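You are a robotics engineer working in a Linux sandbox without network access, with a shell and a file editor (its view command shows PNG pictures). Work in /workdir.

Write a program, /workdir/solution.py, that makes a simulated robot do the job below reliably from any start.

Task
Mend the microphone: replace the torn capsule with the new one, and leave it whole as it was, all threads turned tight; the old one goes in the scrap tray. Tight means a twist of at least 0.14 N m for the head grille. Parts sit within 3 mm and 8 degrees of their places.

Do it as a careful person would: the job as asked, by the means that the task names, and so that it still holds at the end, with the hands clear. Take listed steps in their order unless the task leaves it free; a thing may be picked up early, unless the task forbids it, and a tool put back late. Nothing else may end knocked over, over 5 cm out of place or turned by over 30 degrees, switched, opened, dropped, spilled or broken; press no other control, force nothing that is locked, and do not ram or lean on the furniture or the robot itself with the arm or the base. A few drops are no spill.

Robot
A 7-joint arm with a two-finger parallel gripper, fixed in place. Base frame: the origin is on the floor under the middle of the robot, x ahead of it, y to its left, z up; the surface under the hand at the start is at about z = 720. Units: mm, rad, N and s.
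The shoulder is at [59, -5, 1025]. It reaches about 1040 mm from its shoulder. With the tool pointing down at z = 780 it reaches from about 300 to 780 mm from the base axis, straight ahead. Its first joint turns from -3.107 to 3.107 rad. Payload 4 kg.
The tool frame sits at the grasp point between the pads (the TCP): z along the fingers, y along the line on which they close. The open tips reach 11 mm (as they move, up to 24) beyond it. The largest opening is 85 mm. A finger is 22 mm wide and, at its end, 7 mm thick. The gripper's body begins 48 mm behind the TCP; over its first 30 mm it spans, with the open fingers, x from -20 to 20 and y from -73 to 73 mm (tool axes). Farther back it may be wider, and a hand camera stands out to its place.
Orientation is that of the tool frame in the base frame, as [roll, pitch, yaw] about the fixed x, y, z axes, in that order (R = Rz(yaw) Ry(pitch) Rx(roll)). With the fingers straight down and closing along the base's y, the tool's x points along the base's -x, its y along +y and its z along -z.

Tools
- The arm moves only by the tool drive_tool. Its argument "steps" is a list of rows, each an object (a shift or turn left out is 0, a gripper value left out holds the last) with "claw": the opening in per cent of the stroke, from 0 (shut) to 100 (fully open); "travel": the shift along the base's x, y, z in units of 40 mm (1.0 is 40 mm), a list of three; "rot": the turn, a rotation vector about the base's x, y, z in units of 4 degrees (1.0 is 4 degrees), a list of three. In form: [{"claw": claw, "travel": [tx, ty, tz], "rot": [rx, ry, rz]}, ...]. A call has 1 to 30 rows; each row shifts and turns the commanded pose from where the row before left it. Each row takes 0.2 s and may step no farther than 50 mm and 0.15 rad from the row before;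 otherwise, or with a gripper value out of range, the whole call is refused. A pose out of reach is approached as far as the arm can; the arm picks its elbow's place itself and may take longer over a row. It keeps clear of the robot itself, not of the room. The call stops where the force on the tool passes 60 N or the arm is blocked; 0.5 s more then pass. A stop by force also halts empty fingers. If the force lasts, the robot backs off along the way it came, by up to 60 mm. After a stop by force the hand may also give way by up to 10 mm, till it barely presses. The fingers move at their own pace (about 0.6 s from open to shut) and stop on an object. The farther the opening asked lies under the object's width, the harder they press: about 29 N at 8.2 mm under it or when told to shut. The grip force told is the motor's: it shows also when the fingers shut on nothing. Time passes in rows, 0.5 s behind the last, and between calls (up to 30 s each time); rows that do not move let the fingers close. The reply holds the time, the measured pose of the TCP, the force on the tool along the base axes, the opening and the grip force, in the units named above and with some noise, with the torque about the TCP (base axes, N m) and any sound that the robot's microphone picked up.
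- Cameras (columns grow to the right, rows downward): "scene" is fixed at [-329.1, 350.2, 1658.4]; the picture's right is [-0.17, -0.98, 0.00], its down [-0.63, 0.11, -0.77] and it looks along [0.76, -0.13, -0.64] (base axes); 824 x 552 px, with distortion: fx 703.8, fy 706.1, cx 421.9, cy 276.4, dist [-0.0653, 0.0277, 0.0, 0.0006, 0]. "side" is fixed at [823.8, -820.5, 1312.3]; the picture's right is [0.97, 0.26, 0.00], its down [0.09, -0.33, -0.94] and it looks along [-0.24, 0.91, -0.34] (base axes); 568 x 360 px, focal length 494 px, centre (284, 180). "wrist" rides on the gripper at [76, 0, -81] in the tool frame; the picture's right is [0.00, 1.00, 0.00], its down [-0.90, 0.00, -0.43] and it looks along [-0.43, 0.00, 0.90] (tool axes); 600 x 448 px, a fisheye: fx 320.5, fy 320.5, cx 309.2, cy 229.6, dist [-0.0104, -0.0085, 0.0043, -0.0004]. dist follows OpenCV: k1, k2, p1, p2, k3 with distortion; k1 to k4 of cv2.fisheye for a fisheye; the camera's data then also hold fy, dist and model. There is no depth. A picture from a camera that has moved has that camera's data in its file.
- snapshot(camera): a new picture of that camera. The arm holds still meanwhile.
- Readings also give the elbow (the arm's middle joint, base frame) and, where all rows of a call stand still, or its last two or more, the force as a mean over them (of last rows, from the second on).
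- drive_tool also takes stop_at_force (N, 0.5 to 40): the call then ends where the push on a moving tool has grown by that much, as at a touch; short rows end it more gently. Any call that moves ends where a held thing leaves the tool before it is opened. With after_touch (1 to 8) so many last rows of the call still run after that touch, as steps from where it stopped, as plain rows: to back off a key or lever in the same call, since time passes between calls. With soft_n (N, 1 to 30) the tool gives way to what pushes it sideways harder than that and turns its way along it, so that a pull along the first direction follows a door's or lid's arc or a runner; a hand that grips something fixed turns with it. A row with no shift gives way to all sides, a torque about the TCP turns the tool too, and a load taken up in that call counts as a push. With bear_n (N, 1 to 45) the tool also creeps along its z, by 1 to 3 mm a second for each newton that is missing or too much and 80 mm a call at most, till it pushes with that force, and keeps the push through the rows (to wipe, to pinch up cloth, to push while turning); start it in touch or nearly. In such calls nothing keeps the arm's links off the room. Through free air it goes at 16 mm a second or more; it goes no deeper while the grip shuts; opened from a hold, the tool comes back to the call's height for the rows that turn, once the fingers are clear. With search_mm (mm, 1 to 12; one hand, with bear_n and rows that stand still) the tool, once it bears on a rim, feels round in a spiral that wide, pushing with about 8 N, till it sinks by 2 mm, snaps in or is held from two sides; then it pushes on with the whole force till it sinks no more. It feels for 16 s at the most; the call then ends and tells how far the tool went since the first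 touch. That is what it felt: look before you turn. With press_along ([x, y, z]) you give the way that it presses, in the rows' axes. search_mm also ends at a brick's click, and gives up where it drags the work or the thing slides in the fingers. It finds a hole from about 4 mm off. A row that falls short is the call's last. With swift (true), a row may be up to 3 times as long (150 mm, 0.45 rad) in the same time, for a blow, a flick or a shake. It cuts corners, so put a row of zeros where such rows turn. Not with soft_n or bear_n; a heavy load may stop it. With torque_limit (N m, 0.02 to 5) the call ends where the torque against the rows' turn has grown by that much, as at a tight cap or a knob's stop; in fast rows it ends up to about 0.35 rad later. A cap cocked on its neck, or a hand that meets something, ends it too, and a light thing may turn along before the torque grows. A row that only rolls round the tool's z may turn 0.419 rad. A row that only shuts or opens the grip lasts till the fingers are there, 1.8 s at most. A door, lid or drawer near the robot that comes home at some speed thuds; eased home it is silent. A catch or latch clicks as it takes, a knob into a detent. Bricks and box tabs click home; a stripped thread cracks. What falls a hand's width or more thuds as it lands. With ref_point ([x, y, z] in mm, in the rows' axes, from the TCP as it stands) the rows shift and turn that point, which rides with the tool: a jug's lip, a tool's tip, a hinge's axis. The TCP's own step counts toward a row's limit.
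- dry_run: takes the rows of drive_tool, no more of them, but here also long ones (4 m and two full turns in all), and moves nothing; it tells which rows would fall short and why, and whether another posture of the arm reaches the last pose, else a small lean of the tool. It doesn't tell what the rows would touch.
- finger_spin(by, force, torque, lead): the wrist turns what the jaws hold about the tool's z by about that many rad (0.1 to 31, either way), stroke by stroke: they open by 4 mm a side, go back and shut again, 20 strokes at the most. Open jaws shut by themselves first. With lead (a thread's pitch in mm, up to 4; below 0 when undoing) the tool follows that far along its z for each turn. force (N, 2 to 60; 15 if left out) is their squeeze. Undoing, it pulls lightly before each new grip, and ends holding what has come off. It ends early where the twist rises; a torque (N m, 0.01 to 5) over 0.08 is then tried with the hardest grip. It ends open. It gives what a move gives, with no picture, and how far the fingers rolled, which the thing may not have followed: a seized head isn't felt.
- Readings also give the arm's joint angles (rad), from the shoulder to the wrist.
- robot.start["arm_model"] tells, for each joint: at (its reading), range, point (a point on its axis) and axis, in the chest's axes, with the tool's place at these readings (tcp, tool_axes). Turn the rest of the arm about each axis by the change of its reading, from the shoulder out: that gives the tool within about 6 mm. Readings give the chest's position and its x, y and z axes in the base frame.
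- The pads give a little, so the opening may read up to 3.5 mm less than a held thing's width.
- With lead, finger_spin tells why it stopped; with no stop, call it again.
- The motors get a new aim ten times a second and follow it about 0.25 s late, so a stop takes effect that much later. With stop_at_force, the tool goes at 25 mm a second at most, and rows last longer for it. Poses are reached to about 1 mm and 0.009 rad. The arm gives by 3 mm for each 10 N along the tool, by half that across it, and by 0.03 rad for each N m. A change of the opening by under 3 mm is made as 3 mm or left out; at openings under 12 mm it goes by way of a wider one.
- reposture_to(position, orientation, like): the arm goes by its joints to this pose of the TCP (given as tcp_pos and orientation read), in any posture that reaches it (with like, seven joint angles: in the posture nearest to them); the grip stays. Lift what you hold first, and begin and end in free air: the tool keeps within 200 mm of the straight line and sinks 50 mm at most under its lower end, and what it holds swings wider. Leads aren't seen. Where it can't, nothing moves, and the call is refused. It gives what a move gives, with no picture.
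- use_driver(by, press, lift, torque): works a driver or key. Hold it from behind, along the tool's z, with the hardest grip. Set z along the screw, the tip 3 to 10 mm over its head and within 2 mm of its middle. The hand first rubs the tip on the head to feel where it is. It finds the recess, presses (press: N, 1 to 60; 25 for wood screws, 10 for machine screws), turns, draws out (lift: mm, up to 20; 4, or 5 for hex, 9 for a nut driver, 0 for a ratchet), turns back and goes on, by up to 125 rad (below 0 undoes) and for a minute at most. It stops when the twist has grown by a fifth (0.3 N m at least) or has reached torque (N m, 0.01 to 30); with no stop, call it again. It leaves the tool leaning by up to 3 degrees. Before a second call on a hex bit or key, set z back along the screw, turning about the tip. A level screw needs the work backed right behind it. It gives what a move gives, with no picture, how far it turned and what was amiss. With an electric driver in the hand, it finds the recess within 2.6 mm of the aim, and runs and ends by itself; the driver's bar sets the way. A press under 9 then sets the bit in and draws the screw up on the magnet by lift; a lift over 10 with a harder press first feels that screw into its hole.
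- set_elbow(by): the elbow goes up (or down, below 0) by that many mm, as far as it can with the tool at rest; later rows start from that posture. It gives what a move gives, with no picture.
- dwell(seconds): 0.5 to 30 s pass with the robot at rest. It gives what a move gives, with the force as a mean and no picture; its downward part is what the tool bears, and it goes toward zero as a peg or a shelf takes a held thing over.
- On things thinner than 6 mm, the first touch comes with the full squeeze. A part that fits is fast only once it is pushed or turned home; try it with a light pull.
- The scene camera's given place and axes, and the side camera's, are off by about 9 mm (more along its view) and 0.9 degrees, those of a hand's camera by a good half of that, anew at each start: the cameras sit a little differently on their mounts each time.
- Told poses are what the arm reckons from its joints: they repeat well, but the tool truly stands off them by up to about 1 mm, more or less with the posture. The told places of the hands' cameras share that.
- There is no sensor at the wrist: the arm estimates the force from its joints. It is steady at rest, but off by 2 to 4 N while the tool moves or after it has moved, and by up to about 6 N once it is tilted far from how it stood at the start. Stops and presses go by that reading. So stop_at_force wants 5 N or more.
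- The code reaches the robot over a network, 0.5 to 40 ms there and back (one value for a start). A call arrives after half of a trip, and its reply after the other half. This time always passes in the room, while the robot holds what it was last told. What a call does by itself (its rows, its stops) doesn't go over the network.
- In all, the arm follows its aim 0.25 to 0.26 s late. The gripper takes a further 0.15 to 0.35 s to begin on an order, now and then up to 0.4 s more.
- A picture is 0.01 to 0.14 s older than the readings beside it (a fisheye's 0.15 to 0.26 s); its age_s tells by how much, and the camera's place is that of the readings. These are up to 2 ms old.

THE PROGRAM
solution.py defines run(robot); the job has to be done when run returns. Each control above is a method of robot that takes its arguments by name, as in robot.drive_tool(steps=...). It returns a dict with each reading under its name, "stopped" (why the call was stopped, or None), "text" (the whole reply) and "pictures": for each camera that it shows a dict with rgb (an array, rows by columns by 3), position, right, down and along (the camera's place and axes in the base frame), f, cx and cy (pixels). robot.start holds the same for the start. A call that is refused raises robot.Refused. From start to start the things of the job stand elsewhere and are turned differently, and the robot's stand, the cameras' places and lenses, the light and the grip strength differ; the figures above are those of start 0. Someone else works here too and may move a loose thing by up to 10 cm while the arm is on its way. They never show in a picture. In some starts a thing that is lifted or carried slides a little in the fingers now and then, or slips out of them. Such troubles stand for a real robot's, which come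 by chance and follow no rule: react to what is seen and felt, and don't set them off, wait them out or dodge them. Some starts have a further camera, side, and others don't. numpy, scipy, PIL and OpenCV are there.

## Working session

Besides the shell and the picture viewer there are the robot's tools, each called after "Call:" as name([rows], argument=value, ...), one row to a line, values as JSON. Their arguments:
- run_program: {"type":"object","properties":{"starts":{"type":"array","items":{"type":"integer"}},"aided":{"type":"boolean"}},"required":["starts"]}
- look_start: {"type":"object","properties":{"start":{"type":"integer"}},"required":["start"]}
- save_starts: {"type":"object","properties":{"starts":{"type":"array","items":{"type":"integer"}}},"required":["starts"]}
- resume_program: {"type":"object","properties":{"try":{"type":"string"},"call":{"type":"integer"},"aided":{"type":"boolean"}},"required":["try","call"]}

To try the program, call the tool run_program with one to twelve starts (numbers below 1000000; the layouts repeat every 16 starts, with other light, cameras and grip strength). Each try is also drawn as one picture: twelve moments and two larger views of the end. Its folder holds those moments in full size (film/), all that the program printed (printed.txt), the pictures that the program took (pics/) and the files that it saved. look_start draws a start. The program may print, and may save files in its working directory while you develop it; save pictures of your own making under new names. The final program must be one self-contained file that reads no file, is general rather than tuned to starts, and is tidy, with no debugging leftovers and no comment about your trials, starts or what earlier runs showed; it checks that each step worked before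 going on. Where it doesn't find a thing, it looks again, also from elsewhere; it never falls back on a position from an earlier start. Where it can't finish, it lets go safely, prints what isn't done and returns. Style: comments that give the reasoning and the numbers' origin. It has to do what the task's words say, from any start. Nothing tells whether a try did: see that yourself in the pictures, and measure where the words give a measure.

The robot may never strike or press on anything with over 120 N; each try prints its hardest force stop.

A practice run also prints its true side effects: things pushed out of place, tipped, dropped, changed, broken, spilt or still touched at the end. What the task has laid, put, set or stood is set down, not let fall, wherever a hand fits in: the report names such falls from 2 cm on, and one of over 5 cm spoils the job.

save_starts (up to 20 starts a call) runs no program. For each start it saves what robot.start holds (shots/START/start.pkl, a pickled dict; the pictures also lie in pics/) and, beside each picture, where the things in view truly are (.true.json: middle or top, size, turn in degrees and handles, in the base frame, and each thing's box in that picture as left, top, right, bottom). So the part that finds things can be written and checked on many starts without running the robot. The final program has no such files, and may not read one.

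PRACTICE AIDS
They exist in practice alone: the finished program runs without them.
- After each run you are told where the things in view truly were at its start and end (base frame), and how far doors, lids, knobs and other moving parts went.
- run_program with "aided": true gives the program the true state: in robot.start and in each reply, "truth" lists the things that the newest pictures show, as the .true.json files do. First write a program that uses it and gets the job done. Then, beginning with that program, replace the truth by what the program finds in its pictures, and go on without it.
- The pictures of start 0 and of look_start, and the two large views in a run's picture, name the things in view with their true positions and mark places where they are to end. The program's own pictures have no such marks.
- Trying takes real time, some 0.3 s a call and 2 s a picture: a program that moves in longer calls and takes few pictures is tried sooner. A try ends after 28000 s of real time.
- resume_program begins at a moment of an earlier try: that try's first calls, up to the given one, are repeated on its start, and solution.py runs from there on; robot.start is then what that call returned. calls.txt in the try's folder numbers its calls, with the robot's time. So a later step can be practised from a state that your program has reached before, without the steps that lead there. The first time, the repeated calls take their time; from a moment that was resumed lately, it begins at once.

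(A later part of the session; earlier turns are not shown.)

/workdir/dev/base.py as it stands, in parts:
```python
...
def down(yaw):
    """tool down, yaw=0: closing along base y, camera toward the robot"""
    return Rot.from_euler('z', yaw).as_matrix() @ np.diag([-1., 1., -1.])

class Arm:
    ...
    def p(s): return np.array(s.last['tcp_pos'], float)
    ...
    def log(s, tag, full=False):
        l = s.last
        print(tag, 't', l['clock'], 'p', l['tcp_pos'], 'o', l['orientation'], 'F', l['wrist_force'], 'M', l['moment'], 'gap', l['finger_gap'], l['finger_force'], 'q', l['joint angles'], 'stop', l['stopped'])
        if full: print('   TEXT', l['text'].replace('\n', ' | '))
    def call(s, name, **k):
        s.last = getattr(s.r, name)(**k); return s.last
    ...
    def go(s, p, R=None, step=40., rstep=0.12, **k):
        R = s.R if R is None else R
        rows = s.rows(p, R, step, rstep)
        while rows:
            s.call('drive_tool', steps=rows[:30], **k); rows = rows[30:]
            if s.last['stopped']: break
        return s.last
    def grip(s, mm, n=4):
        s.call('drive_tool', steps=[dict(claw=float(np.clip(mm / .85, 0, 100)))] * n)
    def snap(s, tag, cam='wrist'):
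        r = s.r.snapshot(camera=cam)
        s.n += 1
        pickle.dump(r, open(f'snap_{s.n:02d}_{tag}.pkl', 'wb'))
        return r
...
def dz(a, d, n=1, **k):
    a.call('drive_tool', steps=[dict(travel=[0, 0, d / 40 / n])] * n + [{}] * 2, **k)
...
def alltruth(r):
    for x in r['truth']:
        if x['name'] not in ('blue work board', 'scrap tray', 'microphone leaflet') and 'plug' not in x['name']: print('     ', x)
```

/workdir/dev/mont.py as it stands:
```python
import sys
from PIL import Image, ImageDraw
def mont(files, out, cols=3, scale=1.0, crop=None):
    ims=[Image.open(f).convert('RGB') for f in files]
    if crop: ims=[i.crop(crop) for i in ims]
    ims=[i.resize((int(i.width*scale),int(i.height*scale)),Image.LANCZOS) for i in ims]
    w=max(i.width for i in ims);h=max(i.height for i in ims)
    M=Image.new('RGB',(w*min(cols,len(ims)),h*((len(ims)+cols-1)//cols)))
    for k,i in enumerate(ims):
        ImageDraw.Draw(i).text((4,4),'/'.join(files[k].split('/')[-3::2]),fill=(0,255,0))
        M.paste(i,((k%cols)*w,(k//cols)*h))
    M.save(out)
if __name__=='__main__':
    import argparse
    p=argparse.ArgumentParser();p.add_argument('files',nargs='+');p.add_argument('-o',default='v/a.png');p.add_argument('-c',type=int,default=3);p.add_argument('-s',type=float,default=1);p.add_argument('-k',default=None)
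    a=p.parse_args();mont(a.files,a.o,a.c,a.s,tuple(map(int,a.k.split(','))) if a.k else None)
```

```bash
cd /workdir; d=$(ls -d runs/*/ | tail -1); cat $d/printed.txt | grep -v -e "'torn" -e grille -e "'pop" | sed 's/ q \[.*stop/ /' | cut -c1-170; tail -1 $d/calls.txt; python3 dev/mont.py $d/pics/*wrist.png -c 4 -s 1.3 -k 120,130,500,400
```

```text
s t 262.9 p [532.0, 160.2, 960.1] o [-3.138, 0.002, 0.841] F [-0.3, -0.1, -1.7] M [0.11, -0.42, 0.07] gap 85.0 0.1  None
over t 266.7 p [653.1, 73.6, 951.2] o [3.14, 0.002, 0.789] F [0.2, -1.6, -2.0] M [0.39, 0.02, 0.2] gap 55.3 0.1  None
over t 268.7 p [653.4, 72.1, 808.4] o [3.141, 0.002, 0.789] F [0.6, 0.2, -0.7] M [0.18, -0.05, 0.38] gap 55.3 0.0  None
over t 269.9 p [653.4, 73.0, 777.4] o [-3.142, 0.002, 0.78] F [0.1, -0.6, 0.2] M [0.19, -0.04, 0.12] gap 55.3 0.0  None
over t 270.6 p [653.1, 73.1, 777.0] o [-3.136, -0.005, 0.789] F [0.6, -0.8, -0.4] M [0.22, -0.01, 0.07] gap 55.3 0.1  None
grip t 272.3 p [653.1, 73.1, 777.1] o [-3.136, -0.005, 0.789] F [0.5, -0.9, -0.5] M [0.21, -0.03, 0.06] gap 36.4 0.0  None
grip t 274.0 p [653.2, 73.1, 777.2] o [-3.136, -0.005, 0.789] F [1.0, -0.9, -0.1] M [0.25, 0.01, 0.07] gap 31.5 28.2  None
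      {'name': 'capsule', 'centre': [653.0, 72.0, 761.0], 'size': [32.0, 12.0, 46.0], 'yaw': -45.0, 'tilt': 0, 'foot_top_z': [738.0, 784.0]}
      {'name': 'announcer microphone', 'centre': [569.0, 201.0, 795.0], 'size': [140.0, 140.0, 126.0], 'yaw': -42.0, 'tilt': 0, 'foot_top_z': [732.0, 858.0]}
      {'name': 'red synthesiser lead', 'centre': [1000.0, 32.0, 723.0], 'corners': [[1072.0, 76.0, 722.0], [1051.0, 102.0, 722.0], [914.0, -25.0, 727.0], [943.0, -55.0, 7
      {'name': 'blue synthesiser lead', 'centre': [1060.0, -27.0, 723.0], 'corners': [[1003.0, -114.0, 727.0], [1132.0, 28.0, 722.0], [1116.0, 46.0, 722.0], [973.0, -85.0
up t 275.2 p [652.8, 72.8, 779.2] o [-3.136, -0.005, 0.789] F [0.0, -1.1, -1.6] M [0.28, -0.05, 0.0] gap 31.5 28.1  None
up t 276.3 p [652.8, 73.1, 781.3] o [-3.136, -0.005, 0.789] F [0.5, -1.2, -1.8] M [0.32, 0.02, -0.01] gap 31.5 29.2  None
up t 277.4 p [652.5, 73.1, 782.9] o [-3.136, -0.005, 0.789] F [0.2, -1.2, -2.1] M [0.32, -0.05, -0.03] gap 31.5 28.7  None
up t 278.5 p [652.8, 72.9, 784.8] o [-3.136, -0.005, 0.789] F [0.2, -1.1, -2.1] M [0.31, -0.04, 0.03] gap 31.5 28.2  None
up t 279.6 p [653.0, 73.2, 786.9] o [-3.136, -0.005, 0.789] F [0.1, -0.9, -2.1] M [0.28, -0.02, -0.02] gap 31.5 29.0  None
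up t 280.7 p [652.8, 73.0, 788.5] o [-3.136, -0.005, 0.789] F [0.3, -1.3, -2.0] M [0.41, 0.0, 0.04] gap 31.5 28.6  None
      {'name': 'capsule', 'centre': [653.0, 72.0, 773.0], 'size': [32.0, 12.0, 46.0], 'yaw': -45.0, 'tilt': 0, 'foot_top_z': [750.0, 795.0]}
      {'name': 'announcer microphone', 'centre': [569.0, 201.0, 795.0], 'size': [140.0, 140.0, 126.0], 'yaw': -42.0, 'tilt': 0, 'foot_top_z': [732.0, 858.0]}
      {'name': 'red synthesiser lead', 'centre': [1000.0, 32.0, 723.0], 'corners': [[1072.0, 76.0, 722.0], [1051.0, 102.0, 722.0], [914.0, -25.0, 727.0], [943.0, -55.0, 7
      {'name': 'blue synthesiser lead', 'centre': [1060.0, -27.0, 723.0], 'corners': [[1003.0, -114.0, 727.0], [1132.0, 28.0, 722.0], [1116.0, 46.0, 722.0], [973.0, -85.0
over t 282.4 p [653.0, 72.8, 950.9] o [3.138, -0.002, 0.78] F [-0.6, -0.2, -1.4] M [0.18, -0.28, 0.05] gap 31.5 28.3  None
over t 283.8 p [569.3, 200.6, 949.8] o [3.138, 0.007, 0.842] F [0.0, -1.6, -1.4] M [0.29, -0.19, 0.15] gap 31.5 28.7  None
over t 284.7 p [569.3, 201.3, 902.0] o [-3.136, -0.002, 0.841] F [-0.2, -0.3, -0.2] M [-0.04, -0.17, 0.0] gap 31.5 28.4  None
over t 285.4 p [569.1, 201.4, 901.7] o [3.135, 0.0, 0.833] F [0.2, -0.1, -0.7] M [-0.06, -0.14, 0.06] gap 31.5 28.6  None
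      {'name': 'capsule', 'centre': [569.0, 201.0, 885.0], 'size': [32.0, 12.0, 46.0], 'yaw': -42.0, 'tilt': 1, 'foot_top_z': [863.0, 908.0]}
      {'name': 'announcer microphone', 'centre': [569.0, 201.0, 795.0], 'size': [140.0, 140.0, 126.0], 'yaw': -42.0, 'tilt': 0, 'foot_top_z': [732.0, 858.0]}
dn t 286.6 p [569.3, 201.1, 900.4] o [3.135, 0.0, 0.833] F [0.1, -0.2, -0.5] M [-0.03, -0.1, 0.09] gap 31.5 28.5  None
dn t 287.7 p [569.2, 201.2, 899.6] o [3.135, 0.0, 0.833] F [0.0, -0.3, -0.1] M [0.04, -0.12, 0.06] gap 31.5 28.3  None
dn t 288.8 p [569.5, 201.2, 897.2] o [3.135, 0.0, 0.833] F [-0.1, -0.1, 0.0] M [0.02, -0.17, 0.04] gap 31.5 28.7  None
dn t 289.9 p [569.5, 201.3, 896.1] o [3.135, 0.0, 0.833] F [-0.3, 0.0, 0.1] M [0.01, -0.16, 0.08] gap 31.5 28.5  None
dn t 291.0 p [569.3, 201.4, 895.7] o [3.135, 0.0, 0.833] F [-0.9, 0.0, 2.0] M [0.04, -0.12, 0.07] gap 31.5 28.2  None
dn t 292.1 p [568.8, 201.6, 893.2] o [3.135, 0.002, 0.833] F [-0.7, -0.4, -0.4] M [0.09, -0.07, 0.09] gap 31.5 28.3  None
dn t 293.2 p [568.6, 201.3, 891.6] o [3.135, 0.0, 0.833] F [-0.3, -0.5, 0.4] M [0.12, -0.15, 0.12] gap 31.5 28.6  None
dn t 294.3 p [568.7, 201.6, 891.0] o [3.135, 0.0, 0.833] F [-0.1, -0.4, 1.3] M [0.07, -0.17, 0.13] gap 31.5 28.4  None
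dn t 295.4 p [568.7, 201.6, 890.9] o [3.135, 0.0, 0.833] F [-0.8, -0.7, 4.5] M [0.08, -0.14, 0.13] gap 31.5 28.1  None
dn t 296.6 p [568.7, 201.6, 890.9] o [3.135, -0.002, 0.833] F [-1.3, -1.0, 6.1] M [0.09, -0.12, 0.13] gap 31.5 28.4  None
dn t 297.7 p [568.7, 201.6, 890.8] o [3.135, -0.002, 0.833] F [-2.2, -1.3, 9.2] M [0.08, -0.08, 0.15] gap 31.5 28.4  None
dn t 298.8 p [568.8, 201.6, 890.8] o [3.135, -0.002, 0.833] F [-2.7, -1.7, 10.9] M [0.08, -0.04, 0.15] gap 31.5 28.7  None
dn t 299.9 p [568.8, 201.6, 890.7] o [3.135, -0.002, 0.833] F [-3.6, -2.1, 14.1] M [0.08, -0.02, 0.16] gap 31.5 28.2  None
dn t 301.0 p [568.8, 201.7, 890.7] o [3.135, -0.004, 0.832] F [-4.0, -2.2, 15.6] M [0.06, 0.0, 0.16] gap 31.5 28.7  None
dn t 302.1 p [569.2, 201.7, 890.2] o [3.133, -0.005, 0.832] F [-4.5, -2.4, 18.4] M [0.04, -0.05, 0.17] gap 31.5 28.9  None
      {'name': 'capsule', 'centre': [569.0, 201.0, 874.0], 'size': [32.0, 12.0, 46.0], 'yaw': -42.0, 'tilt': 1, 'foot_top_z': [851.0, 897.0]}
      {'name': 'announcer microphone', 'centre': [569.0, 201.0, 795.0], 'size': [140.0, 140.0, 126.0], 'yaw': -42.0, 'tilt': 0, 'foot_top_z': [732.0, 858.0]}
171 302.1 s snapshot
```

View /workdir/v/a.png

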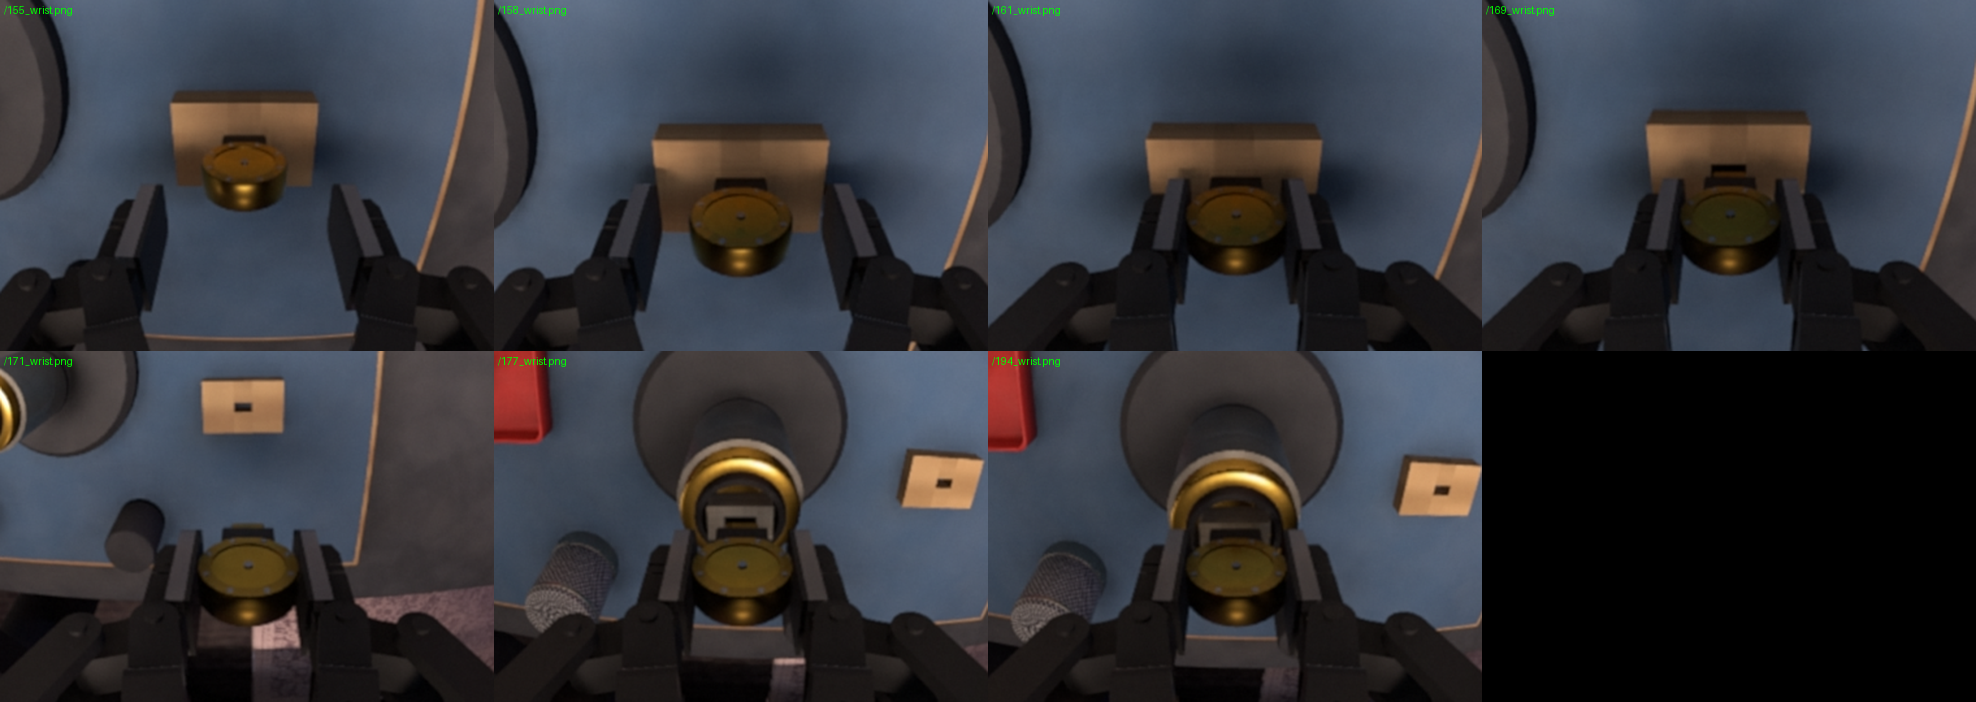

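```bash
cd /workdir; cat > dev/e1.py <<'EOF'
def run(robot):
    a = Arm(robot)
    a.last = robot.dwell(seconds=0.5); a.log('s')
    m = np.array([569, 201, 0.])
    for i in range(16):
        dz(a, 1.5); a.log('up');
        if a.last['wrist_force'][2] < -4.5 or a.p[2] > 893: break
    for i in range(24):
        dz(a, -2); a.log('dn'); 
        if 'click' in a.last['text'] or 'sound' in a.last['text']: print(a.last['text'])
        if a.last['wrist_force'][2] > 28: break
    alltruth(a.snap('u'))
    for i in range(24):
        dz(a, 2); a.log('up');
        if a.last['wrist_force'][2] < -4.5 or a.p[2] > 893: break
    alltruth(a.snap('u'))
EOF
cat dev/base.py dev/e1.py > solution.py
```

```text
(no output)
```

Call:
resume_program(try="008_start0", call=171, aided=true)

```text
start 0: the program ran to its end; ended at 345 s after 41 calls; force stops 0; side effects: mic capsule is still touched; picture: runs/009_start0/film.png
truly, at the start (base frame, mm): capsule middle [653.0, 73.0, 761.0], turned -45.0 degrees; head grille middle [568.0, 200.0, 875.0], turned -45.0 degrees; scrap tray top [469.0, 363.0, 736.0], turned -45.0 degrees; announcer microphone middle [568.0, 200.0, 795.0], turned -45.0 degrees; blue work board middle [547.0, 179.0, 733.0], turned -45.0 degrees
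truly, at the end (base frame, mm): capsule middle [569.0, 200.0, 873.0], turned -42.0 degrees; pop screen middle [515.0, 63.0, 758.0], turned -42.0 degrees; head grille middle [400.0, 201.0, 768.0], turned 162.0 degrees; torn capsule middle [470.0, 362.0, 759.0], turned 45.0 degrees; scrap tray top [469.0, 363.0, 736.0], turned -45.0 degrees; announcer microphone middle [569.0, 201.0, 795.0], turned -42.0 degrees; blue work board middle [547.0, 179.0, 733.0], turned -45.0 degrees; scrap tray middle [469.0, 363.0, 743.0], turned -45.0 degrees; microphone leaflet middle [721.0, 433.0, 853.0], turned -38.0 degrees; red synthesiser plug middle [887.0, -51.0, 727.0], turned -45.0 degrees
3 p [571.2, 202.6, 878.4] o [3.133, -0.016, 0.833] F [-3.3, -0.7, 22.0] M [0.22, -0.06, 0.17] gap 31.1 27.9 q [0.272, 0.716, -0.182, 1.386, 0.141, 1.033, 0.351] stop None
up t 336.4 p [571.2, 202.6, 878.4] o [3.133, -0.016, 0.833] F [-2.3, -0.1, 18.8] M [0.2, -0.12, 0.17] gap 31.1 27.4 q [0.272, 0.716, -0.182, 1.386, 0.14, 1.033, 0.351] stop None
up t 337.6 p [571.2, 202.6, 878.4] o [3.133, -0.016, 0.833] F [-1.4, 0.2, 15.6] M [0.24, -0.16, 0.19] gap 31.1 27.7 q [0.272, 0.716, -0.183, 1.386, 0.14, 1.035, 0.351] stop None
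up t 338.7 p [571.2, 202.6, 878.4] o [3.133, -0.016, 0.833] F [-0.4, 0.7, 12.4] M [0.23, -0.19, 0.18] gap 31.1 28.2 q [0.272, 0.716, -0.183, 1.386, 0.141, 1.035, 0.353] stop None
up t 339.8 p [571.2, 202.6, 878.4] o [3.133, -0.014, 0.833] F [0.7, 1.2, 9.2] M [0.23, -0.21, 0.2] gap 31.1 27.7 q [0.272, 0.716, -0.183, 1.386, 0.14, 1.037, 0.353] stop None
up t 340.9 p [571.2, 202.6, 878.4] o [3.135, -0.014, 0.833] F [1.8, 1.7, 5.9] M [0.23, -0.24, 0.2] gap 31.1 27.8 q [0.272, 0.717, -0.183, 1.384, 0.141, 1.038, 0.353] stop None
up t 342.0 p [571.2, 202.5, 878.4] o [3.135, -0.012, 0.832] F [3.0, 2.3, 2.9] M [0.22, -0.25, 0.19] gap 31.1 27.9 q [0.272, 0.717, -0.182, 1.382, 0.141, 1.04, 0.353] stop None
up t 343.1 p [570.8, 202.3, 878.4] o [3.135, -0.01, 0.832] F [3.4, 2.6, 0.4] M [0.2, -0.23, 0.17] gap 31.1 27.7 q [0.274, 0.717, -0.182, 1.382, 0.141, 1.042, 0.351] stop None
up t 344.2 p [570.7, 202.3, 878.4] o [3.134, -0.007, 0.832] F [3.8, 3.6, -3.0] M [0.15, -0.26, 0.15] gap 31.1 27.7 q [0.274, 0.719, -0.182, 1.381, 0.141, 1.045, 0.351] stop None
up t 345.3 p [570.6, 202.2, 878.5] o [3.137, -0.005, 0.833] F [4.9, 4.0, -6.1] M [0.17, -0.27, 0.17] gap 31.1 27.7 q [0.274, 0.719, -0.182, 1.379, 0.141, 1.049, 0.353] stop None
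      {'name': 'capsule', 'centre': [569.0, 200.0, 873.0], 'size': [32.0, 12.0, 46.0], 'yaw': -42.0, 'tilt': 0, 'foot_top_z': [851.0, 896.0]}
      {'name': 'pop screen', 'centre': [515.0, 63.0, 758.0], 'size': [42.0, 42.0, 53.0], 'yaw': -42.0, 'tilt': 0, 'foot_top_z': [732.0, 785.0]}
      {'name': 'head grille', 'centre': [400.0, 201.0, 768.0], 'size': [55.0, 55.0, 73.0], 'yaw': 162.0, 'tilt': 0, 'foot_top_z': [732.0, 805.0]}
      {'name': 'torn capsule', 'centre': [470.0, 362.0, 759.0], 'size': [32.0, 12.0, 46.0], 'yaw': 45.0, 'tilt': 0, 'foot_top_z': [736.0, 781.0]}
      {'name': 'announcer microphone', 'centre': [569.0, 201.0, 795.0], 'size': [140.0, 140.0, 126.0], 'yaw': -42.0, 'tilt': 0, 'foot_top_z': [732.0, 858.0]}
```

```bash
cd /workdir; d=$(ls -d runs/*/ | tail -1); cat $d/printed.txt | grep -v -e "'torn" -e grille -e "'pop" | sed 's/ q \[.*stop/ /' | cut -c1-170; tail -1 $d/calls.txt
```

```text
s t 303.1 p [569.3, 201.8, 890.0] o [3.133, -0.005, 0.833] F [-4.5, -2.4, 18.2] M [0.05, -0.07, 0.18] gap 31.5 28.2  None
up t 304.2 p [569.3, 201.8, 890.0] o [3.134, -0.005, 0.833] F [-3.7, -1.2, 15.4] M [0.09, -0.08, 0.17] gap 31.5 29.2  None
up t 305.4 p [569.3, 201.7, 890.1] o [3.134, -0.005, 0.833] F [-3.2, -1.0, 13.9] M [0.12, -0.11, 0.16] gap 31.5 28.3  None
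up t 306.5 p [569.4, 201.7, 890.2] o [3.134, -0.005, 0.833] F [-2.3, -0.5, 10.8] M [0.13, -0.13, 0.16] gap 31.5 28.5  None
up t 307.6 p [569.4, 201.7, 890.2] o [3.134, -0.005, 0.833] F [-1.8, -0.3, 9.1] M [0.16, -0.16, 0.15] gap 31.5 29.0  None
up t 308.7 p [569.4, 201.7, 890.3] o [3.134, -0.004, 0.833] F [-0.9, 0.2, 5.9] M [0.15, -0.18, 0.16] gap 31.5 28.7  None
up t 309.8 p [569.4, 201.7, 890.3] o [3.134, -0.004, 0.833] F [-0.5, 0.3, 4.3] M [0.13, -0.19, 0.16] gap 31.5 28.8  None
up t 310.9 p [569.2, 201.5, 890.5] o [3.134, 0.0, 0.833] F [-0.1, -0.2, 1.5] M [0.08, -0.18, 0.13] gap 31.5 28.8  None
up t 312.0 p [569.2, 201.4, 891.4] o [3.134, 0.0, 0.833] F [0.2, -0.1, 0.2] M [0.06, -0.2, 0.1] gap 31.5 28.1  None
up t 313.1 p [569.1, 201.4, 892.9] o [3.134, 0.0, 0.833] F [-0.1, 0.1, -0.1] M [0.01, -0.23, 0.09] gap 31.5 27.8  None
up t 314.2 p [569.2, 201.4, 894.2] o [3.134, 0.0, 0.833] F [-0.3, 0.1, -0.3] M [0.04, -0.21, 0.06] gap 31.5 28.7  None
dn t 315.4 p [569.3, 201.5, 893.2] o [3.134, 0.0, 0.833] F [-0.2, -0.3, 0.2] M [0.08, -0.15, 0.12] gap 31.5 28.6  None
dn t 316.5 p [569.0, 201.0, 891.0] o [3.137, -0.002, 0.832] F [-0.1, 1.3, 0.8] M [0.24, -0.22, 0.12] gap 31.5 28.7  None
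dn t 317.6 p [569.0, 201.0, 890.7] o [3.135, -0.002, 0.832] F [-1.3, 0.3, 3.6] M [0.25, -0.19, 0.11] gap 31.5 28.6  None
dn t 318.7 p [569.1, 201.0, 890.5] o [3.135, -0.004, 0.832] F [-2.2, -0.2, 7.2] M [0.27, -0.16, 0.11] gap 31.5 28.7  None
dn t 319.8 p [569.2, 201.1, 890.5] o [3.135, -0.004, 0.832] F [-3.0, -0.6, 10.3] M [0.27, -0.11, 0.1] gap 31.5 28.9  None
dn t 320.9 p [569.3, 201.7, 890.4] o [3.135, -0.005, 0.833] F [-3.8, -1.0, 13.4] M [0.25, -0.09, 0.09] gap 31.5 28.7  None
dn t 322.0 p [569.3, 201.6, 890.3] o [3.134, -0.007, 0.833] F [-4.1, -0.2, 14.9] M [0.26, -0.08, 0.12] gap 31.5 28.9  None
dn t 323.1 p [569.4, 201.6, 890.3] o [3.134, -0.007, 0.833] F [-5.0, -0.5, 17.9] M [0.23, -0.04, 0.1] gap 31.5 27.9  None
dn t 324.2 p [569.5, 201.5, 888.8] o [3.133, -0.009, 0.833] F [-6.5, -2.3, 19.8] M [0.16, -0.07, 0.14] gap 31.5 28.2  None
dn t 325.3 p [569.6, 201.6, 888.6] o [3.135, -0.011, 0.833] F [-7.1, -2.5, 22.7] M [0.18, -0.03, 0.14] gap 31.5 28.6  None
dn t 326.4 p [569.9, 201.7, 886.7] o [3.133, -0.012, 0.833] F [-4.6, -1.1, 22.2] M [0.15, -0.06, 0.2] gap 31.5 28.2  None
dn t 327.6 p [570.2, 202.1, 885.3] o [3.133, -0.014, 0.833] F [-5.1, -1.1, 23.3] M [0.17, -0.14, 0.19] gap 31.5 28.3  None
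dn t 328.6 p [570.3, 202.0, 884.0] o [3.133, -0.014, 0.833] F [-5.4, -1.2, 23.1] M [0.18, -0.17, 0.21] gap 31.5 28.6  None
dn t 329.8 p [570.8, 202.4, 881.0] o [3.131, -0.014, 0.833] F [-5.0, -1.3, 23.0] M [0.17, -0.11, 0.16] gap 31.5 28.3  None
dn t 330.9 p [571.0, 202.6, 879.3] o [3.133, -0.016, 0.833] F [-5.2, -0.4, 23.0] M [0.16, -0.08, 0.15] gap 31.1 28.5  None
dn t 332.0 p [571.1, 202.6, 878.5] o [3.133, -0.016, 0.833] F [-4.1, -0.9, 24.4] M [0.18, -0.05, 0.19] gap 31.1 27.7  None
dn t 333.1 p [571.1, 202.6, 878.4] o [3.133, -0.016, 0.833] F [-5.2, -1.5, 28.3] M [0.16, 0.01, 0.19] gap 31.1 27.6  None
      {'name': 'capsule', 'centre': [570.0, 201.0, 873.0], 'size': [32.0, 12.0, 46.0], 'yaw': -42.0, 'tilt': 1, 'foot_top_z': [850.0, 896.0]}
      {'name': 'announcer microphone', 'centre': [569.0, 201.0, 795.0], 'size': [140.0, 140.0, 126.0], 'yaw': -42.0, 'tilt': 0, 'foot_top_z': [732.0, 858.0]}
up t 334.2 p [571.2, 202.6, 878.4] o [3.133, -0.016, 0.833] F [-4.3, -1.1, 25.1] M [0.18, -0.02, 0.18] gap 31.1 27.4  None
up t 335.3 p [571.2, 202.6, 878.4] o [3.133, -0.016, 0.833] F [-3.3, -0.7, 22.0] M [0.22, -0.06, 0.17] gap 31.1 27.9  None
up t 336.4 p [571.2, 202.6, 878.4] o [3.133, -0.016, 0.833] F [-2.3, -0.1, 18.8] M [0.2, -0.12, 0.17] gap 31.1 27.4  None
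up t 337.6 p [571.2, 202.6, 878.4] o [3.133, -0.016, 0.833] F [-1.4, 0.2, 15.6] M [0.24, -0.16, 0.19] gap 31.1 27.7  None
up t 338.7 p [571.2, 202.6, 878.4] o [3.133, -0.016, 0.833] F [-0.4, 0.7, 12.4] M [0.23, -0.19, 0.18] gap 31.1 28.2  None
up t 339.8 p [571.2, 202.6, 878.4] o [3.133, -0.014, 0.833] F [0.7, 1.2, 9.2] M [0.23, -0.21, 0.2] gap 31.1 27.7  None
up t 340.9 p [571.2, 202.6, 878.4] o [3.135, -0.014, 0.833] F [1.8, 1.7, 5.9] M [0.23, -0.24, 0.2] gap 31.1 27.8  None
up t 342.0 p [571.2, 202.5, 878.4] o [3.135, -0.012, 0.832] F [3.0, 2.3, 2.9] M [0.22, -0.25, 0.19] gap 31.1 27.9  None
up t 343.1 p [570.8, 202.3, 878.4] o [3.135, -0.01, 0.832] F [3.4, 2.6, 0.4] M [0.2, -0.23, 0.17] gap 31.1 27.7  None
up t 344.2 p [570.7, 202.3, 878.4] o [3.134, -0.007, 0.832] F [3.8, 3.6, -3.0] M [0.15, -0.26, 0.15] gap 31.1 27.7  None
up t 345.3 p [570.6, 202.2, 878.5] o [3.137, -0.005, 0.833] F [4.9, 4.0, -6.1] M [0.17, -0.27, 0.17] gap 31.1 27.7  None
      {'name': 'capsule', 'centre': [569.0, 200.0, 873.0], 'size': [32.0, 12.0, 46.0], 'yaw': -42.0, 'tilt': 0, 'foot_top_z': [851.0, 896.0]}
      {'name': 'announcer microphone', 'centre': [569.0, 201.0, 795.0], 'size': [140.0, 140.0, 126.0], 'yaw': -42.0, 'tilt': 0, 'foot_top_z': [732.0, 858.0]}
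212 345.3 s snapshot
```

```bash
cd /workdir; cat > dev/e1.py <<'EOF'
def run(robot):
    a = Arm(robot)
    a.last = robot.dwell(seconds=0.5); a.log('s')
    m = np.array([569, 200.5, 0.])
    dz(a, -3)
    a.grip(60); a.log('open')
    yaw = np.radians(-132)
    a.go([m[0], m[1], 960], down(yaw)); a.log('over')
    yaw = np.radians(-45)
    c = [515, 63]
    a.go([c[0], c[1], 960], down(yaw)); a.log('over')
    a.go([c[0], c[1], 810], down(yaw)); a.log('over')
    a.go([c[0], c[1], 768], down(yaw), step=15); a.log('over')
    a.grip(46); a.grip(38); a.log('grip')
    a.go([c[0], c[1], 960], down(yaw)); a.log('over')
    a.go([m[0], m[1], 960], down(yaw)); a.log('over')
    a.go([m[0], m[1], 940], down(yaw)); a.log('over')
    alltruth(a.snap('u'))
    a.go([m[0], m[1], 900], down(yaw), step=5, stop_at_force=6); a.log('over')
    for i in range(16):
        dz(a, -2); a.log('dn'); 
        if a.last['wrist_force'][2] > 8: break
    alltruth(a.snap('u'))
    for i in range(8):
        dz(a, 2); a.log('up'); 
        if a.last['wrist_force'][2] < 1: break
    a.grip(70)
    a.go([m[0], m[1], 960], down(yaw)); a.log('over')
    alltruth(a.snap('u'))
    c = [400, 201]
    a.grip(85)
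    a.go([c[0], c[1], 960], down(yaw)); a.log('over')
    a.go([c[0], c[1], 830], down(yaw)); a.log('over')
    a.go([c[0], c[1], 782], down(yaw), step=15); a.log('over')
    a.grip(60); a.grip(46); a.log('grip')
    a.go([c[0], c[1], 975], down(yaw)); a.log('over')
    yaw = np.radians(-45)
    a.go([m[0], m[1], 975], down(yaw)); a.log('over')
    a.go([m[0], m[1], 960], down(yaw)); a.log('over')
    alltruth(a.snap('u'))
    a.go([m[0], m[1], 910], down(yaw), step=5, stop_at_force=6); a.log('over')
    for i in range(16):
        dz(a, -2); a.log('dn'); 
        if a.last['wrist_force'][2] > 5: break
    alltruth(a.snap('u'))
EOF
cat dev/base.py dev/e1.py > solution.py
```

```text
(no output)
```

Call:
resume_program(try="009_start0", call=212, aided=true)

```text
start 0: the program ran to its end; ended at 409 s after 52 calls; force stops 0; side effects: mic grille is still touched; picture: runs/010_start0/film.png
truly, at the start (base frame, mm): capsule middle [653.0, 73.0, 761.0], turned -45.0 degrees; head grille middle [568.0, 200.0, 875.0], turned -45.0 degrees; scrap tray top [469.0, 363.0, 736.0], turned -45.0 degrees; announcer microphone middle [568.0, 200.0, 795.0], turned -45.0 degrees; blue work board middle [547.0, 179.0, 733.0], turned -45.0 degrees
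truly, at the end (base frame, mm): capsule middle [569.0, 201.0, 873.0], turned -42.0 degrees; pop screen middle [569.0, 201.0, 878.0], turned -42.0 degrees; head grille middle [569.0, 201.0, 879.0], turned 162.0 degrees; torn capsule middle [470.0, 362.0, 759.0], turned 45.0 degrees; scrap tray top [469.0, 363.0, 736.0], turned -45.0 degrees; announcer microphone middle [569.0, 201.0, 795.0], turned -42.0 degrees; blue work board middle [547.0, 179.0, 733.0], turned -45.0 degrees; scrap tray middle [469.0, 363.0, 743.0], turned -45.0 degrees; microphone leaflet middle [721.0, 433.0, 853.0], turned -38.0 degrees; red synthesiser plug middle [887.0, -51.0, 727.0], turned -45.0 degrees
[568.6, 200.8, 906.0] o [3.142, 0.0, 2.356] F [-0.5, 0.8, -0.7] M [-0.06, -0.13, 0.18] gap 54.2 28.6 q [0.086, 0.745, -0.539, 1.33, 0.387, 1.169, 1.698] stop None
dn t 400.1 p [568.6, 200.8, 903.5] o [3.142, -0.002, 2.356] F [-0.3, 0.6, -1.0] M [-0.03, -0.09, 0.19] gap 54.2 27.9 q [0.086, 0.749, -0.538, 1.333, 0.389, 1.162, 1.696] stop None
dn t 401.2 p [568.5, 200.9, 902.0] o [3.142, 0.0, 2.356] F [-0.5, 1.1, -1.2] M [-0.04, -0.15, 0.14] gap 54.2 28.0 q [0.086, 0.75, -0.538, 1.335, 0.389, 1.159, 1.696] stop None
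dn t 402.4 p [568.5, 200.9, 899.6] o [3.142, -0.002, 2.356] F [-0.6, 0.9, -1.5] M [0.04, -0.12, 0.14] gap 54.2 27.8 q [0.086, 0.752, -0.536, 1.339, 0.391, 1.154, 1.695] stop None
dn t 403.5 p [568.5, 200.5, 897.3] o [3.142, 0.0, 2.356] F [-0.4, 0.2, -1.2] M [0.05, -0.27, 0.16] gap 54.2 28.0 q [0.087, 0.756, -0.534, 1.342, 0.393, 1.148, 1.693] stop None
dn t 404.6 p [568.5, 200.5, 896.1] o [-3.142, 0.003, 2.356] F [1.2, -1.0, -1.2] M [0.0, -0.28, 0.18] gap 54.2 27.9 q [0.089, 0.756, -0.532, 1.347, 0.396, 1.143, 1.689] stop None
dn t 405.7 p [569.4, 200.0, 893.2] o [-3.14, 0.002, 2.354] F [1.8, -3.0, -1.4] M [0.0, -0.23, 0.16] gap 54.2 28.5 q [0.089, 0.761, -0.531, 1.346, 0.396, 1.141, 1.689] stop None
dn t 406.8 p [569.4, 200.0, 893.2] o [-3.14, 0.002, 2.354] F [1.8, -2.9, 1.0] M [-0.01, -0.17, 0.17] gap 54.2 28.3 q [0.089, 0.761, -0.531, 1.346, 0.396, 1.141, 1.689] stop None
dn t 407.9 p [569.4, 200.0, 893.2] o [-3.14, 0.002, 2.354] F [1.1, -3.3, 4.2] M [-0.02, -0.11, 0.17] gap 54.2 28.5 q [0.089, 0.761, -0.531, 1.346, 0.396, 1.141, 1.689] stop None
dn t 409.0 p [569.4, 200.1, 893.2] o [-3.14, 0.002, 2.354] F [0.2, -3.7, 7.4] M [-0.03, -0.08, 0.16] gap 54.2 28.0 q [0.089, 0.761, -0.531, 1.346, 0.398, 1.141, 1.689] stop None
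      {'name': 'capsule', 'centre': [569.0, 201.0, 873.0], 'size': [32.0, 12.0, 46.0], 'yaw': -42.0, 'tilt': 0, 'foot_top_z': [851.0, 896.0]}
      {'name': 'pop screen', 'centre': [569.0, 201.0, 878.0], 'size': [42.0, 42.0, 53.0], 'yaw': -42.0, 'tilt': 0, 'foot_top_z': [851.0, 904.0]}
      {'name': 'head grille', 'centre': [569.0, 201.0, 879.0], 'size': [55.0, 55.0, 73.0], 'yaw': 162.0, 'tilt': 0, 'foot_top_z': [843.0, 916.0]}
      {'name': 'torn capsule', 'centre': [470.0, 362.0, 759.0], 'size': [32.0, 12.0, 46.0], 'yaw': 45.0, 'tilt': 0, 'foot_top_z': [736.0, 781.0]}
      {'name': 'announcer microphone', 'centre': [569.0, 201.0, 795.0], 'size': [140.0, 140.0, 126.0], 'yaw': -42.0, 'tilt': 0, 'foot_top_z': [732.0, 858.0]}
```

```bash
cd /workdir; d=$(ls -d runs/*/ | tail -1); cat $d/printed.txt | grep -v -e "'torn" -e "'caps" -e synth | sed 's/ q \[.*stop/ /' | cut -c1-170; tail -1 $d/calls.txt
```

```text
s t 346.4 p [570.3, 202.3, 878.4] o [3.136, -0.005, 0.835] F [4.9, 4.0, -5.9] M [0.13, -0.26, 0.18] gap 31.1 26.7  None
open t 349.6 p [570.3, 202.3, 878.3] o [3.136, -0.005, 0.835] F [0.3, -0.8, 0.7] M [0.13, -0.1, 0.14] gap 59.8 0.0  None
over t 350.7 p [568.0, 199.4, 961.5] o [-3.14, 0.002, 0.835] F [0.2, -0.4, -0.7] M [0.09, -0.01, 0.04] gap 59.8 0.0  None
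over t 354.0 p [514.5, 62.5, 959.9] o [-3.14, 0.004, 2.358] F [-0.1, -0.3, 0.0] M [0.07, -0.09, 0.25] gap 59.8 0.1  None
over t 355.4 p [515.0, 63.0, 808.9] o [-3.141, -0.004, 2.355] F [0.0, 0.1, -0.3] M [-0.02, -0.21, 0.16] gap 59.8 0.1  None
over t 356.5 p [515.0, 63.6, 768.9] o [3.14, -0.004, 2.355] F [-0.1, -0.2, 0.7] M [0.22, -0.19, 0.1] gap 59.8 0.1  None
grip t 360.1 p [514.9, 63.6, 769.0] o [3.14, -0.004, 2.355] F [0.0, -0.2, 0.7] M [0.2, -0.19, 0.1] gap 42.3 18.8  None
over t 361.7 p [514.6, 62.6, 960.0] o [-3.14, 0.006, 2.354] F [-1.0, -0.7, -1.1] M [0.22, -0.22, 0.11] gap 42.3 19.2  None
over t 363.0 p [569.4, 201.3, 960.3] o [-3.14, 0.004, 2.354] F [-0.7, -0.7, -1.1] M [0.19, -0.25, 0.15] gap 42.3 18.8  None
over t 363.7 p [568.6, 199.8, 940.2] o [3.133, -0.002, 2.356] F [-0.4, 0.3, -0.6] M [-0.05, -0.12, 0.17] gap 42.3 19.2  None
      {'name': 'pop screen', 'centre': [569.0, 200.0, 930.0], 'size': [42.0, 42.0, 53.0], 'yaw': -42.0, 'tilt': 0, 'foot_top_z': [903.0, 956.0]}
      {'name': 'head grille', 'centre': [400.0, 201.0, 768.0], 'size': [55.0, 55.0, 73.0], 'yaw': 162.0, 'tilt': 0, 'foot_top_z': [732.0, 805.0]}
      {'name': 'announcer microphone', 'centre': [569.0, 200.0, 795.0], 'size': [140.0, 140.0, 126.0], 'yaw': -42.0, 'tilt': 0, 'foot_top_z': [732.0, 858.0]}
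over t 366.0 p [569.1, 200.4, 898.5] o [-3.14, 0.002, 2.356] F [0.0, -0.9, -0.5] M [0.23, -0.2, 0.15] gap 42.3 19.0  None
dn t 367.1 p [569.2, 200.6, 897.7] o [-3.134, -0.005, 2.356] F [0.0, -1.0, -0.8] M [0.21, -0.18, 0.12] gap 42.3 19.1  None
dn t 368.2 p [569.4, 200.9, 895.2] o [-3.134, -0.005, 2.356] F [0.5, -0.8, -0.7] M [0.25, -0.11, 0.17] gap 42.3 18.7  None
dn t 369.3 p [569.3, 200.8, 893.2] o [-3.134, -0.005, 2.356] F [0.6, -0.9, -0.6] M [0.22, -0.08, 0.14] gap 42.3 19.4  None
dn t 370.4 p [569.3, 200.6, 891.2] o [-3.134, -0.005, 2.356] F [0.4, -1.0, -0.8] M [0.28, -0.12, 0.17] gap 42.3 19.2  None
dn t 371.6 p [569.4, 200.8, 889.0] o [-3.134, -0.005, 2.356] F [0.4, -0.5, -0.5] M [0.22, -0.16, 0.11] gap 42.3 18.6  None
dn t 372.7 p [569.3, 200.7, 888.3] o [-3.136, -0.003, 2.356] F [-0.2, -0.5, 2.1] M [0.18, -0.2, 0.1] gap 42.3 19.0  None
dn t 373.8 p [569.4, 200.8, 888.2] o [-3.138, -0.003, 2.356] F [-1.0, -0.9, 5.1] M [0.16, -0.17, 0.08] gap 42.3 18.8  None
dn t 374.9 p [569.5, 200.8, 888.1] o [-3.138, -0.003, 2.356] F [-1.9, -1.3, 8.3] M [0.14, -0.15, 0.1] gap 42.3 18.8  None
      {'name': 'pop screen', 'centre': [570.0, 201.0, 878.0], 'size': [42.0, 42.0, 53.0], 'yaw': -42.0, 'tilt': 0, 'foot_top_z': [851.0, 904.0]}
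      {'name': 'head grille', 'centre': [400.0, 201.0, 768.0], 'size': [55.0, 55.0, 73.0], 'yaw': 162.0, 'tilt': 0, 'foot_top_z': [732.0, 805.0]}
      {'name': 'announcer microphone', 'centre': [569.0, 200.0, 795.0], 'size': [140.0, 140.0, 126.0], 'yaw': -42.0, 'tilt': 0, 'foot_top_z': [732.0, 858.0]}
up t 376.0 p [569.5, 200.8, 888.2] o [-3.136, -0.003, 2.356] F [-1.2, -0.9, 5.4] M [0.15, -0.16, 0.1] gap 42.3 19.1  None
up t 377.1 p [569.4, 200.7, 888.2] o [-3.136, -0.003, 2.356] F [-0.4, -0.4, 2.4] M [0.16, -0.21, 0.1] gap 42.3 18.8  None
up t 378.2 p [569.4, 200.8, 889.1] o [-3.135, -0.005, 2.356] F [0.0, -0.6, -0.5] M [0.18, -0.2, 0.11] gap 42.3 19.9  None
over t 381.0 p [568.9, 200.8, 960.2] o [-3.141, 0.002, 2.356] F [0.5, 0.1, -0.1] M [-0.16, -0.04, 0.01] gap 70.3 0.1  None
      {'name': 'pop screen', 'centre': [570.0, 201.0, 878.0], 'size': [42.0, 42.0, 53.0], 'yaw': -42.0, 'tilt': 0, 'foot_top_z': [851.0, 904.0]}
      {'name': 'head grille', 'centre': [400.0, 201.0, 768.0], 'size': [55.0, 55.0, 73.0], 'yaw': 162.0, 'tilt': 0, 'foot_top_z': [732.0, 805.0]}
      {'name': 'announcer microphone', 'centre': [569.0, 200.0, 795.0], 'size': [140.0, 140.0, 126.0], 'yaw': -42.0, 'tilt': 0, 'foot_top_z': [732.0, 858.0]}
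over t 384.3 p [399.2, 200.7, 959.4] o [3.14, 0.007, 2.356] F [0.3, -1.3, 0.8] M [0.16, 0.04, 0.14] gap 85.0 0.1  None
over t 385.6 p [400.0, 201.2, 829.7] o [-3.142, -0.005, 2.365] F [-1.2, -0.3, 0.3] M [0.05, -0.42, 0.03] gap 85.0 0.1  None
over t 386.9 p [399.9, 200.5, 782.7] o [3.141, -0.005, 2.356] F [0.5, -0.3, -0.6] M [0.01, -0.2, 0.18] gap 85.0 0.0  None
grip t 390.3 p [399.9, 200.5, 782.6] o [3.142, -0.003, 2.348] F [0.5, -0.5, -0.2] M [0.04, -0.19, 0.18] gap 54.2 27.9  None
over t 391.8 p [400.0, 200.8, 975.6] o [3.138, 0.002, 2.355] F [-0.3, -0.5, -0.9] M [0.0, -0.1, 0.16] gap 54.2 28.4  None
over t 393.4 p [570.0, 201.2, 974.5] o [3.142, -0.002, 2.356] F [-1.0, 0.2, -0.6] M [0.0, -0.37, -0.02] gap 54.2 28.0  None
over t 394.1 p [568.7, 199.7, 960.2] o [3.142, 0.0, 2.356] F [-0.6, -0.8, -0.3] M [0.08, -0.26, 0.08] gap 54.2 28.6  None
      {'name': 'pop screen', 'centre': [570.0, 201.0, 878.0], 'size': [42.0, 42.0, 53.0], 'yaw': -42.0, 'tilt': 0, 'foot_top_z': [851.0, 904.0]}
      {'name': 'head grille', 'centre': [568.0, 200.0, 946.0], 'size': [55.0, 55.0, 73.0], 'yaw': 162.0, 'tilt': 0, 'foot_top_z': [910.0, 983.0]}
      {'name': 'announcer microphone', 'centre': [569.0, 200.0, 795.0], 'size': [140.0, 140.0, 126.0], 'yaw': -42.0, 'tilt': 0, 'foot_top_z': [732.0, 858.0]}
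over t 396.8 p [568.5, 200.8, 909.7] o [3.142, -0.002, 2.356] F [-0.5, 0.6, -0.7] M [-0.06, -0.15, 0.13] gap 54.2 27.9  None
dn t 397.9 p [568.5, 200.9, 907.4] o [3.142, -0.002, 2.356] F [-0.6, 0.6, -0.5] M [-0.06, -0.12, 0.15] gap 54.2 28.5  None
dn t 399.0 p [568.6, 200.8, 906.0] o [3.142, 0.0, 2.356] F [-0.5, 0.8, -0.7] M [-0.06, -0.13, 0.18] gap 54.2 28.6  None
dn t 400.1 p [568.6, 200.8, 903.5] o [3.142, -0.002, 2.356] F [-0.3, 0.6, -1.0] M [-0.03, -0.09, 0.19] gap 54.2 27.9  None
dn t 401.2 p [568.5, 200.9, 902.0] o [3.142, 0.0, 2.356] F [-0.5, 1.1, -1.2] M [-0.04, -0.15, 0.14] gap 54.2 28.0  None
dn t 402.4 p [568.5, 200.9, 899.6] o [3.142, -0.002, 2.356] F [-0.6, 0.9, -1.5] M [0.04, -0.12, 0.14] gap 54.2 27.8  None
dn t 403.5 p [568.5, 200.5, 897.3] o [3.142, 0.0, 2.356] F [-0.4, 0.2, -1.2] M [0.05, -0.27, 0.16] gap 54.2 28.0  None
dn t 404.6 p [568.5, 200.5, 896.1] o [-3.142, 0.003, 2.356] F [1.2, -1.0, -1.2] M [0.0, -0.28, 0.18] gap 54.2 27.9  None
dn t 405.7 p [569.4, 200.0, 893.2] o [-3.14, 0.002, 2.354] F [1.8, -3.0, -1.4] M [0.0, -0.23, 0.16] gap 54.2 28.5  None
dn t 406.8 p [569.4, 200.0, 893.2] o [-3.14, 0.002, 2.354] F [1.8, -2.9, 1.0] M [-0.01, -0.17, 0.17] gap 54.2 28.3  None
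dn t 407.9 p [569.4, 200.0, 893.2] o [-3.14, 0.002, 2.354] F [1.1, -3.3, 4.2] M [-0.02, -0.11, 0.17] gap 54.2 28.5  None
dn t 409.0 p [569.4, 200.1, 893.2] o [-3.14, 0.002, 2.354] F [0.2, -3.7, 7.4] M [-0.03, -0.08, 0.16] gap 54.2 28.0  None
      {'name': 'pop screen', 'centre': [569.0, 201.0, 878.0], 'size': [42.0, 42.0, 53.0], 'yaw': -42.0, 'tilt': 0, 'foot_top_z': [851.0, 904.0]}
      {'name': 'head grille', 'centre': [569.0, 201.0, 879.0], 'size': [55.0, 55.0, 73.0], 'yaw': 162.0, 'tilt': 0, 'foot_top_z': [843.0, 916.0]}
      {'name': 'announcer microphone', 'centre': [569.0, 201.0, 795.0], 'size': [140.0, 140.0, 126.0], 'yaw': -42.0, 'tilt': 0, 'foot_top_z': [732.0, 858.0]}
264 409.0 s snapshot
```

```bash
cd /workdir; cat > dev/e1.py <<'EOF'
def roll(a, ang, dzz=0., n=1, **k):
    a.call('drive_tool', steps=[dict(travel=[0, 0, dzz / 40 / n], rot=[0, 0, np.degrees(ang) / 4 / n])] * n + [{}] * 2, **k)
def run(robot):
    a = Arm(robot)
    a.last = robot.dwell(seconds=0.5); a.log('s')
    for s in range(7):
        for i in range(8):
            roll(a, -0.5, -0.5 / 6.283 * 1.5, 4, torque_limit=0.3); a.log('cw')
            if a.last['stopped']: break
        alltruth(a.snap('u'))
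        if a.last['stopped']: break
        dz(a, 0)
        a.grip(66); a.log('open')
        roll(a, 4, 0, 28); a.log('back')
        a.grip(45); a.log('grip')
EOF
cat dev/base.py dev/e1.py > solution.py
```

```text
(no output)
```

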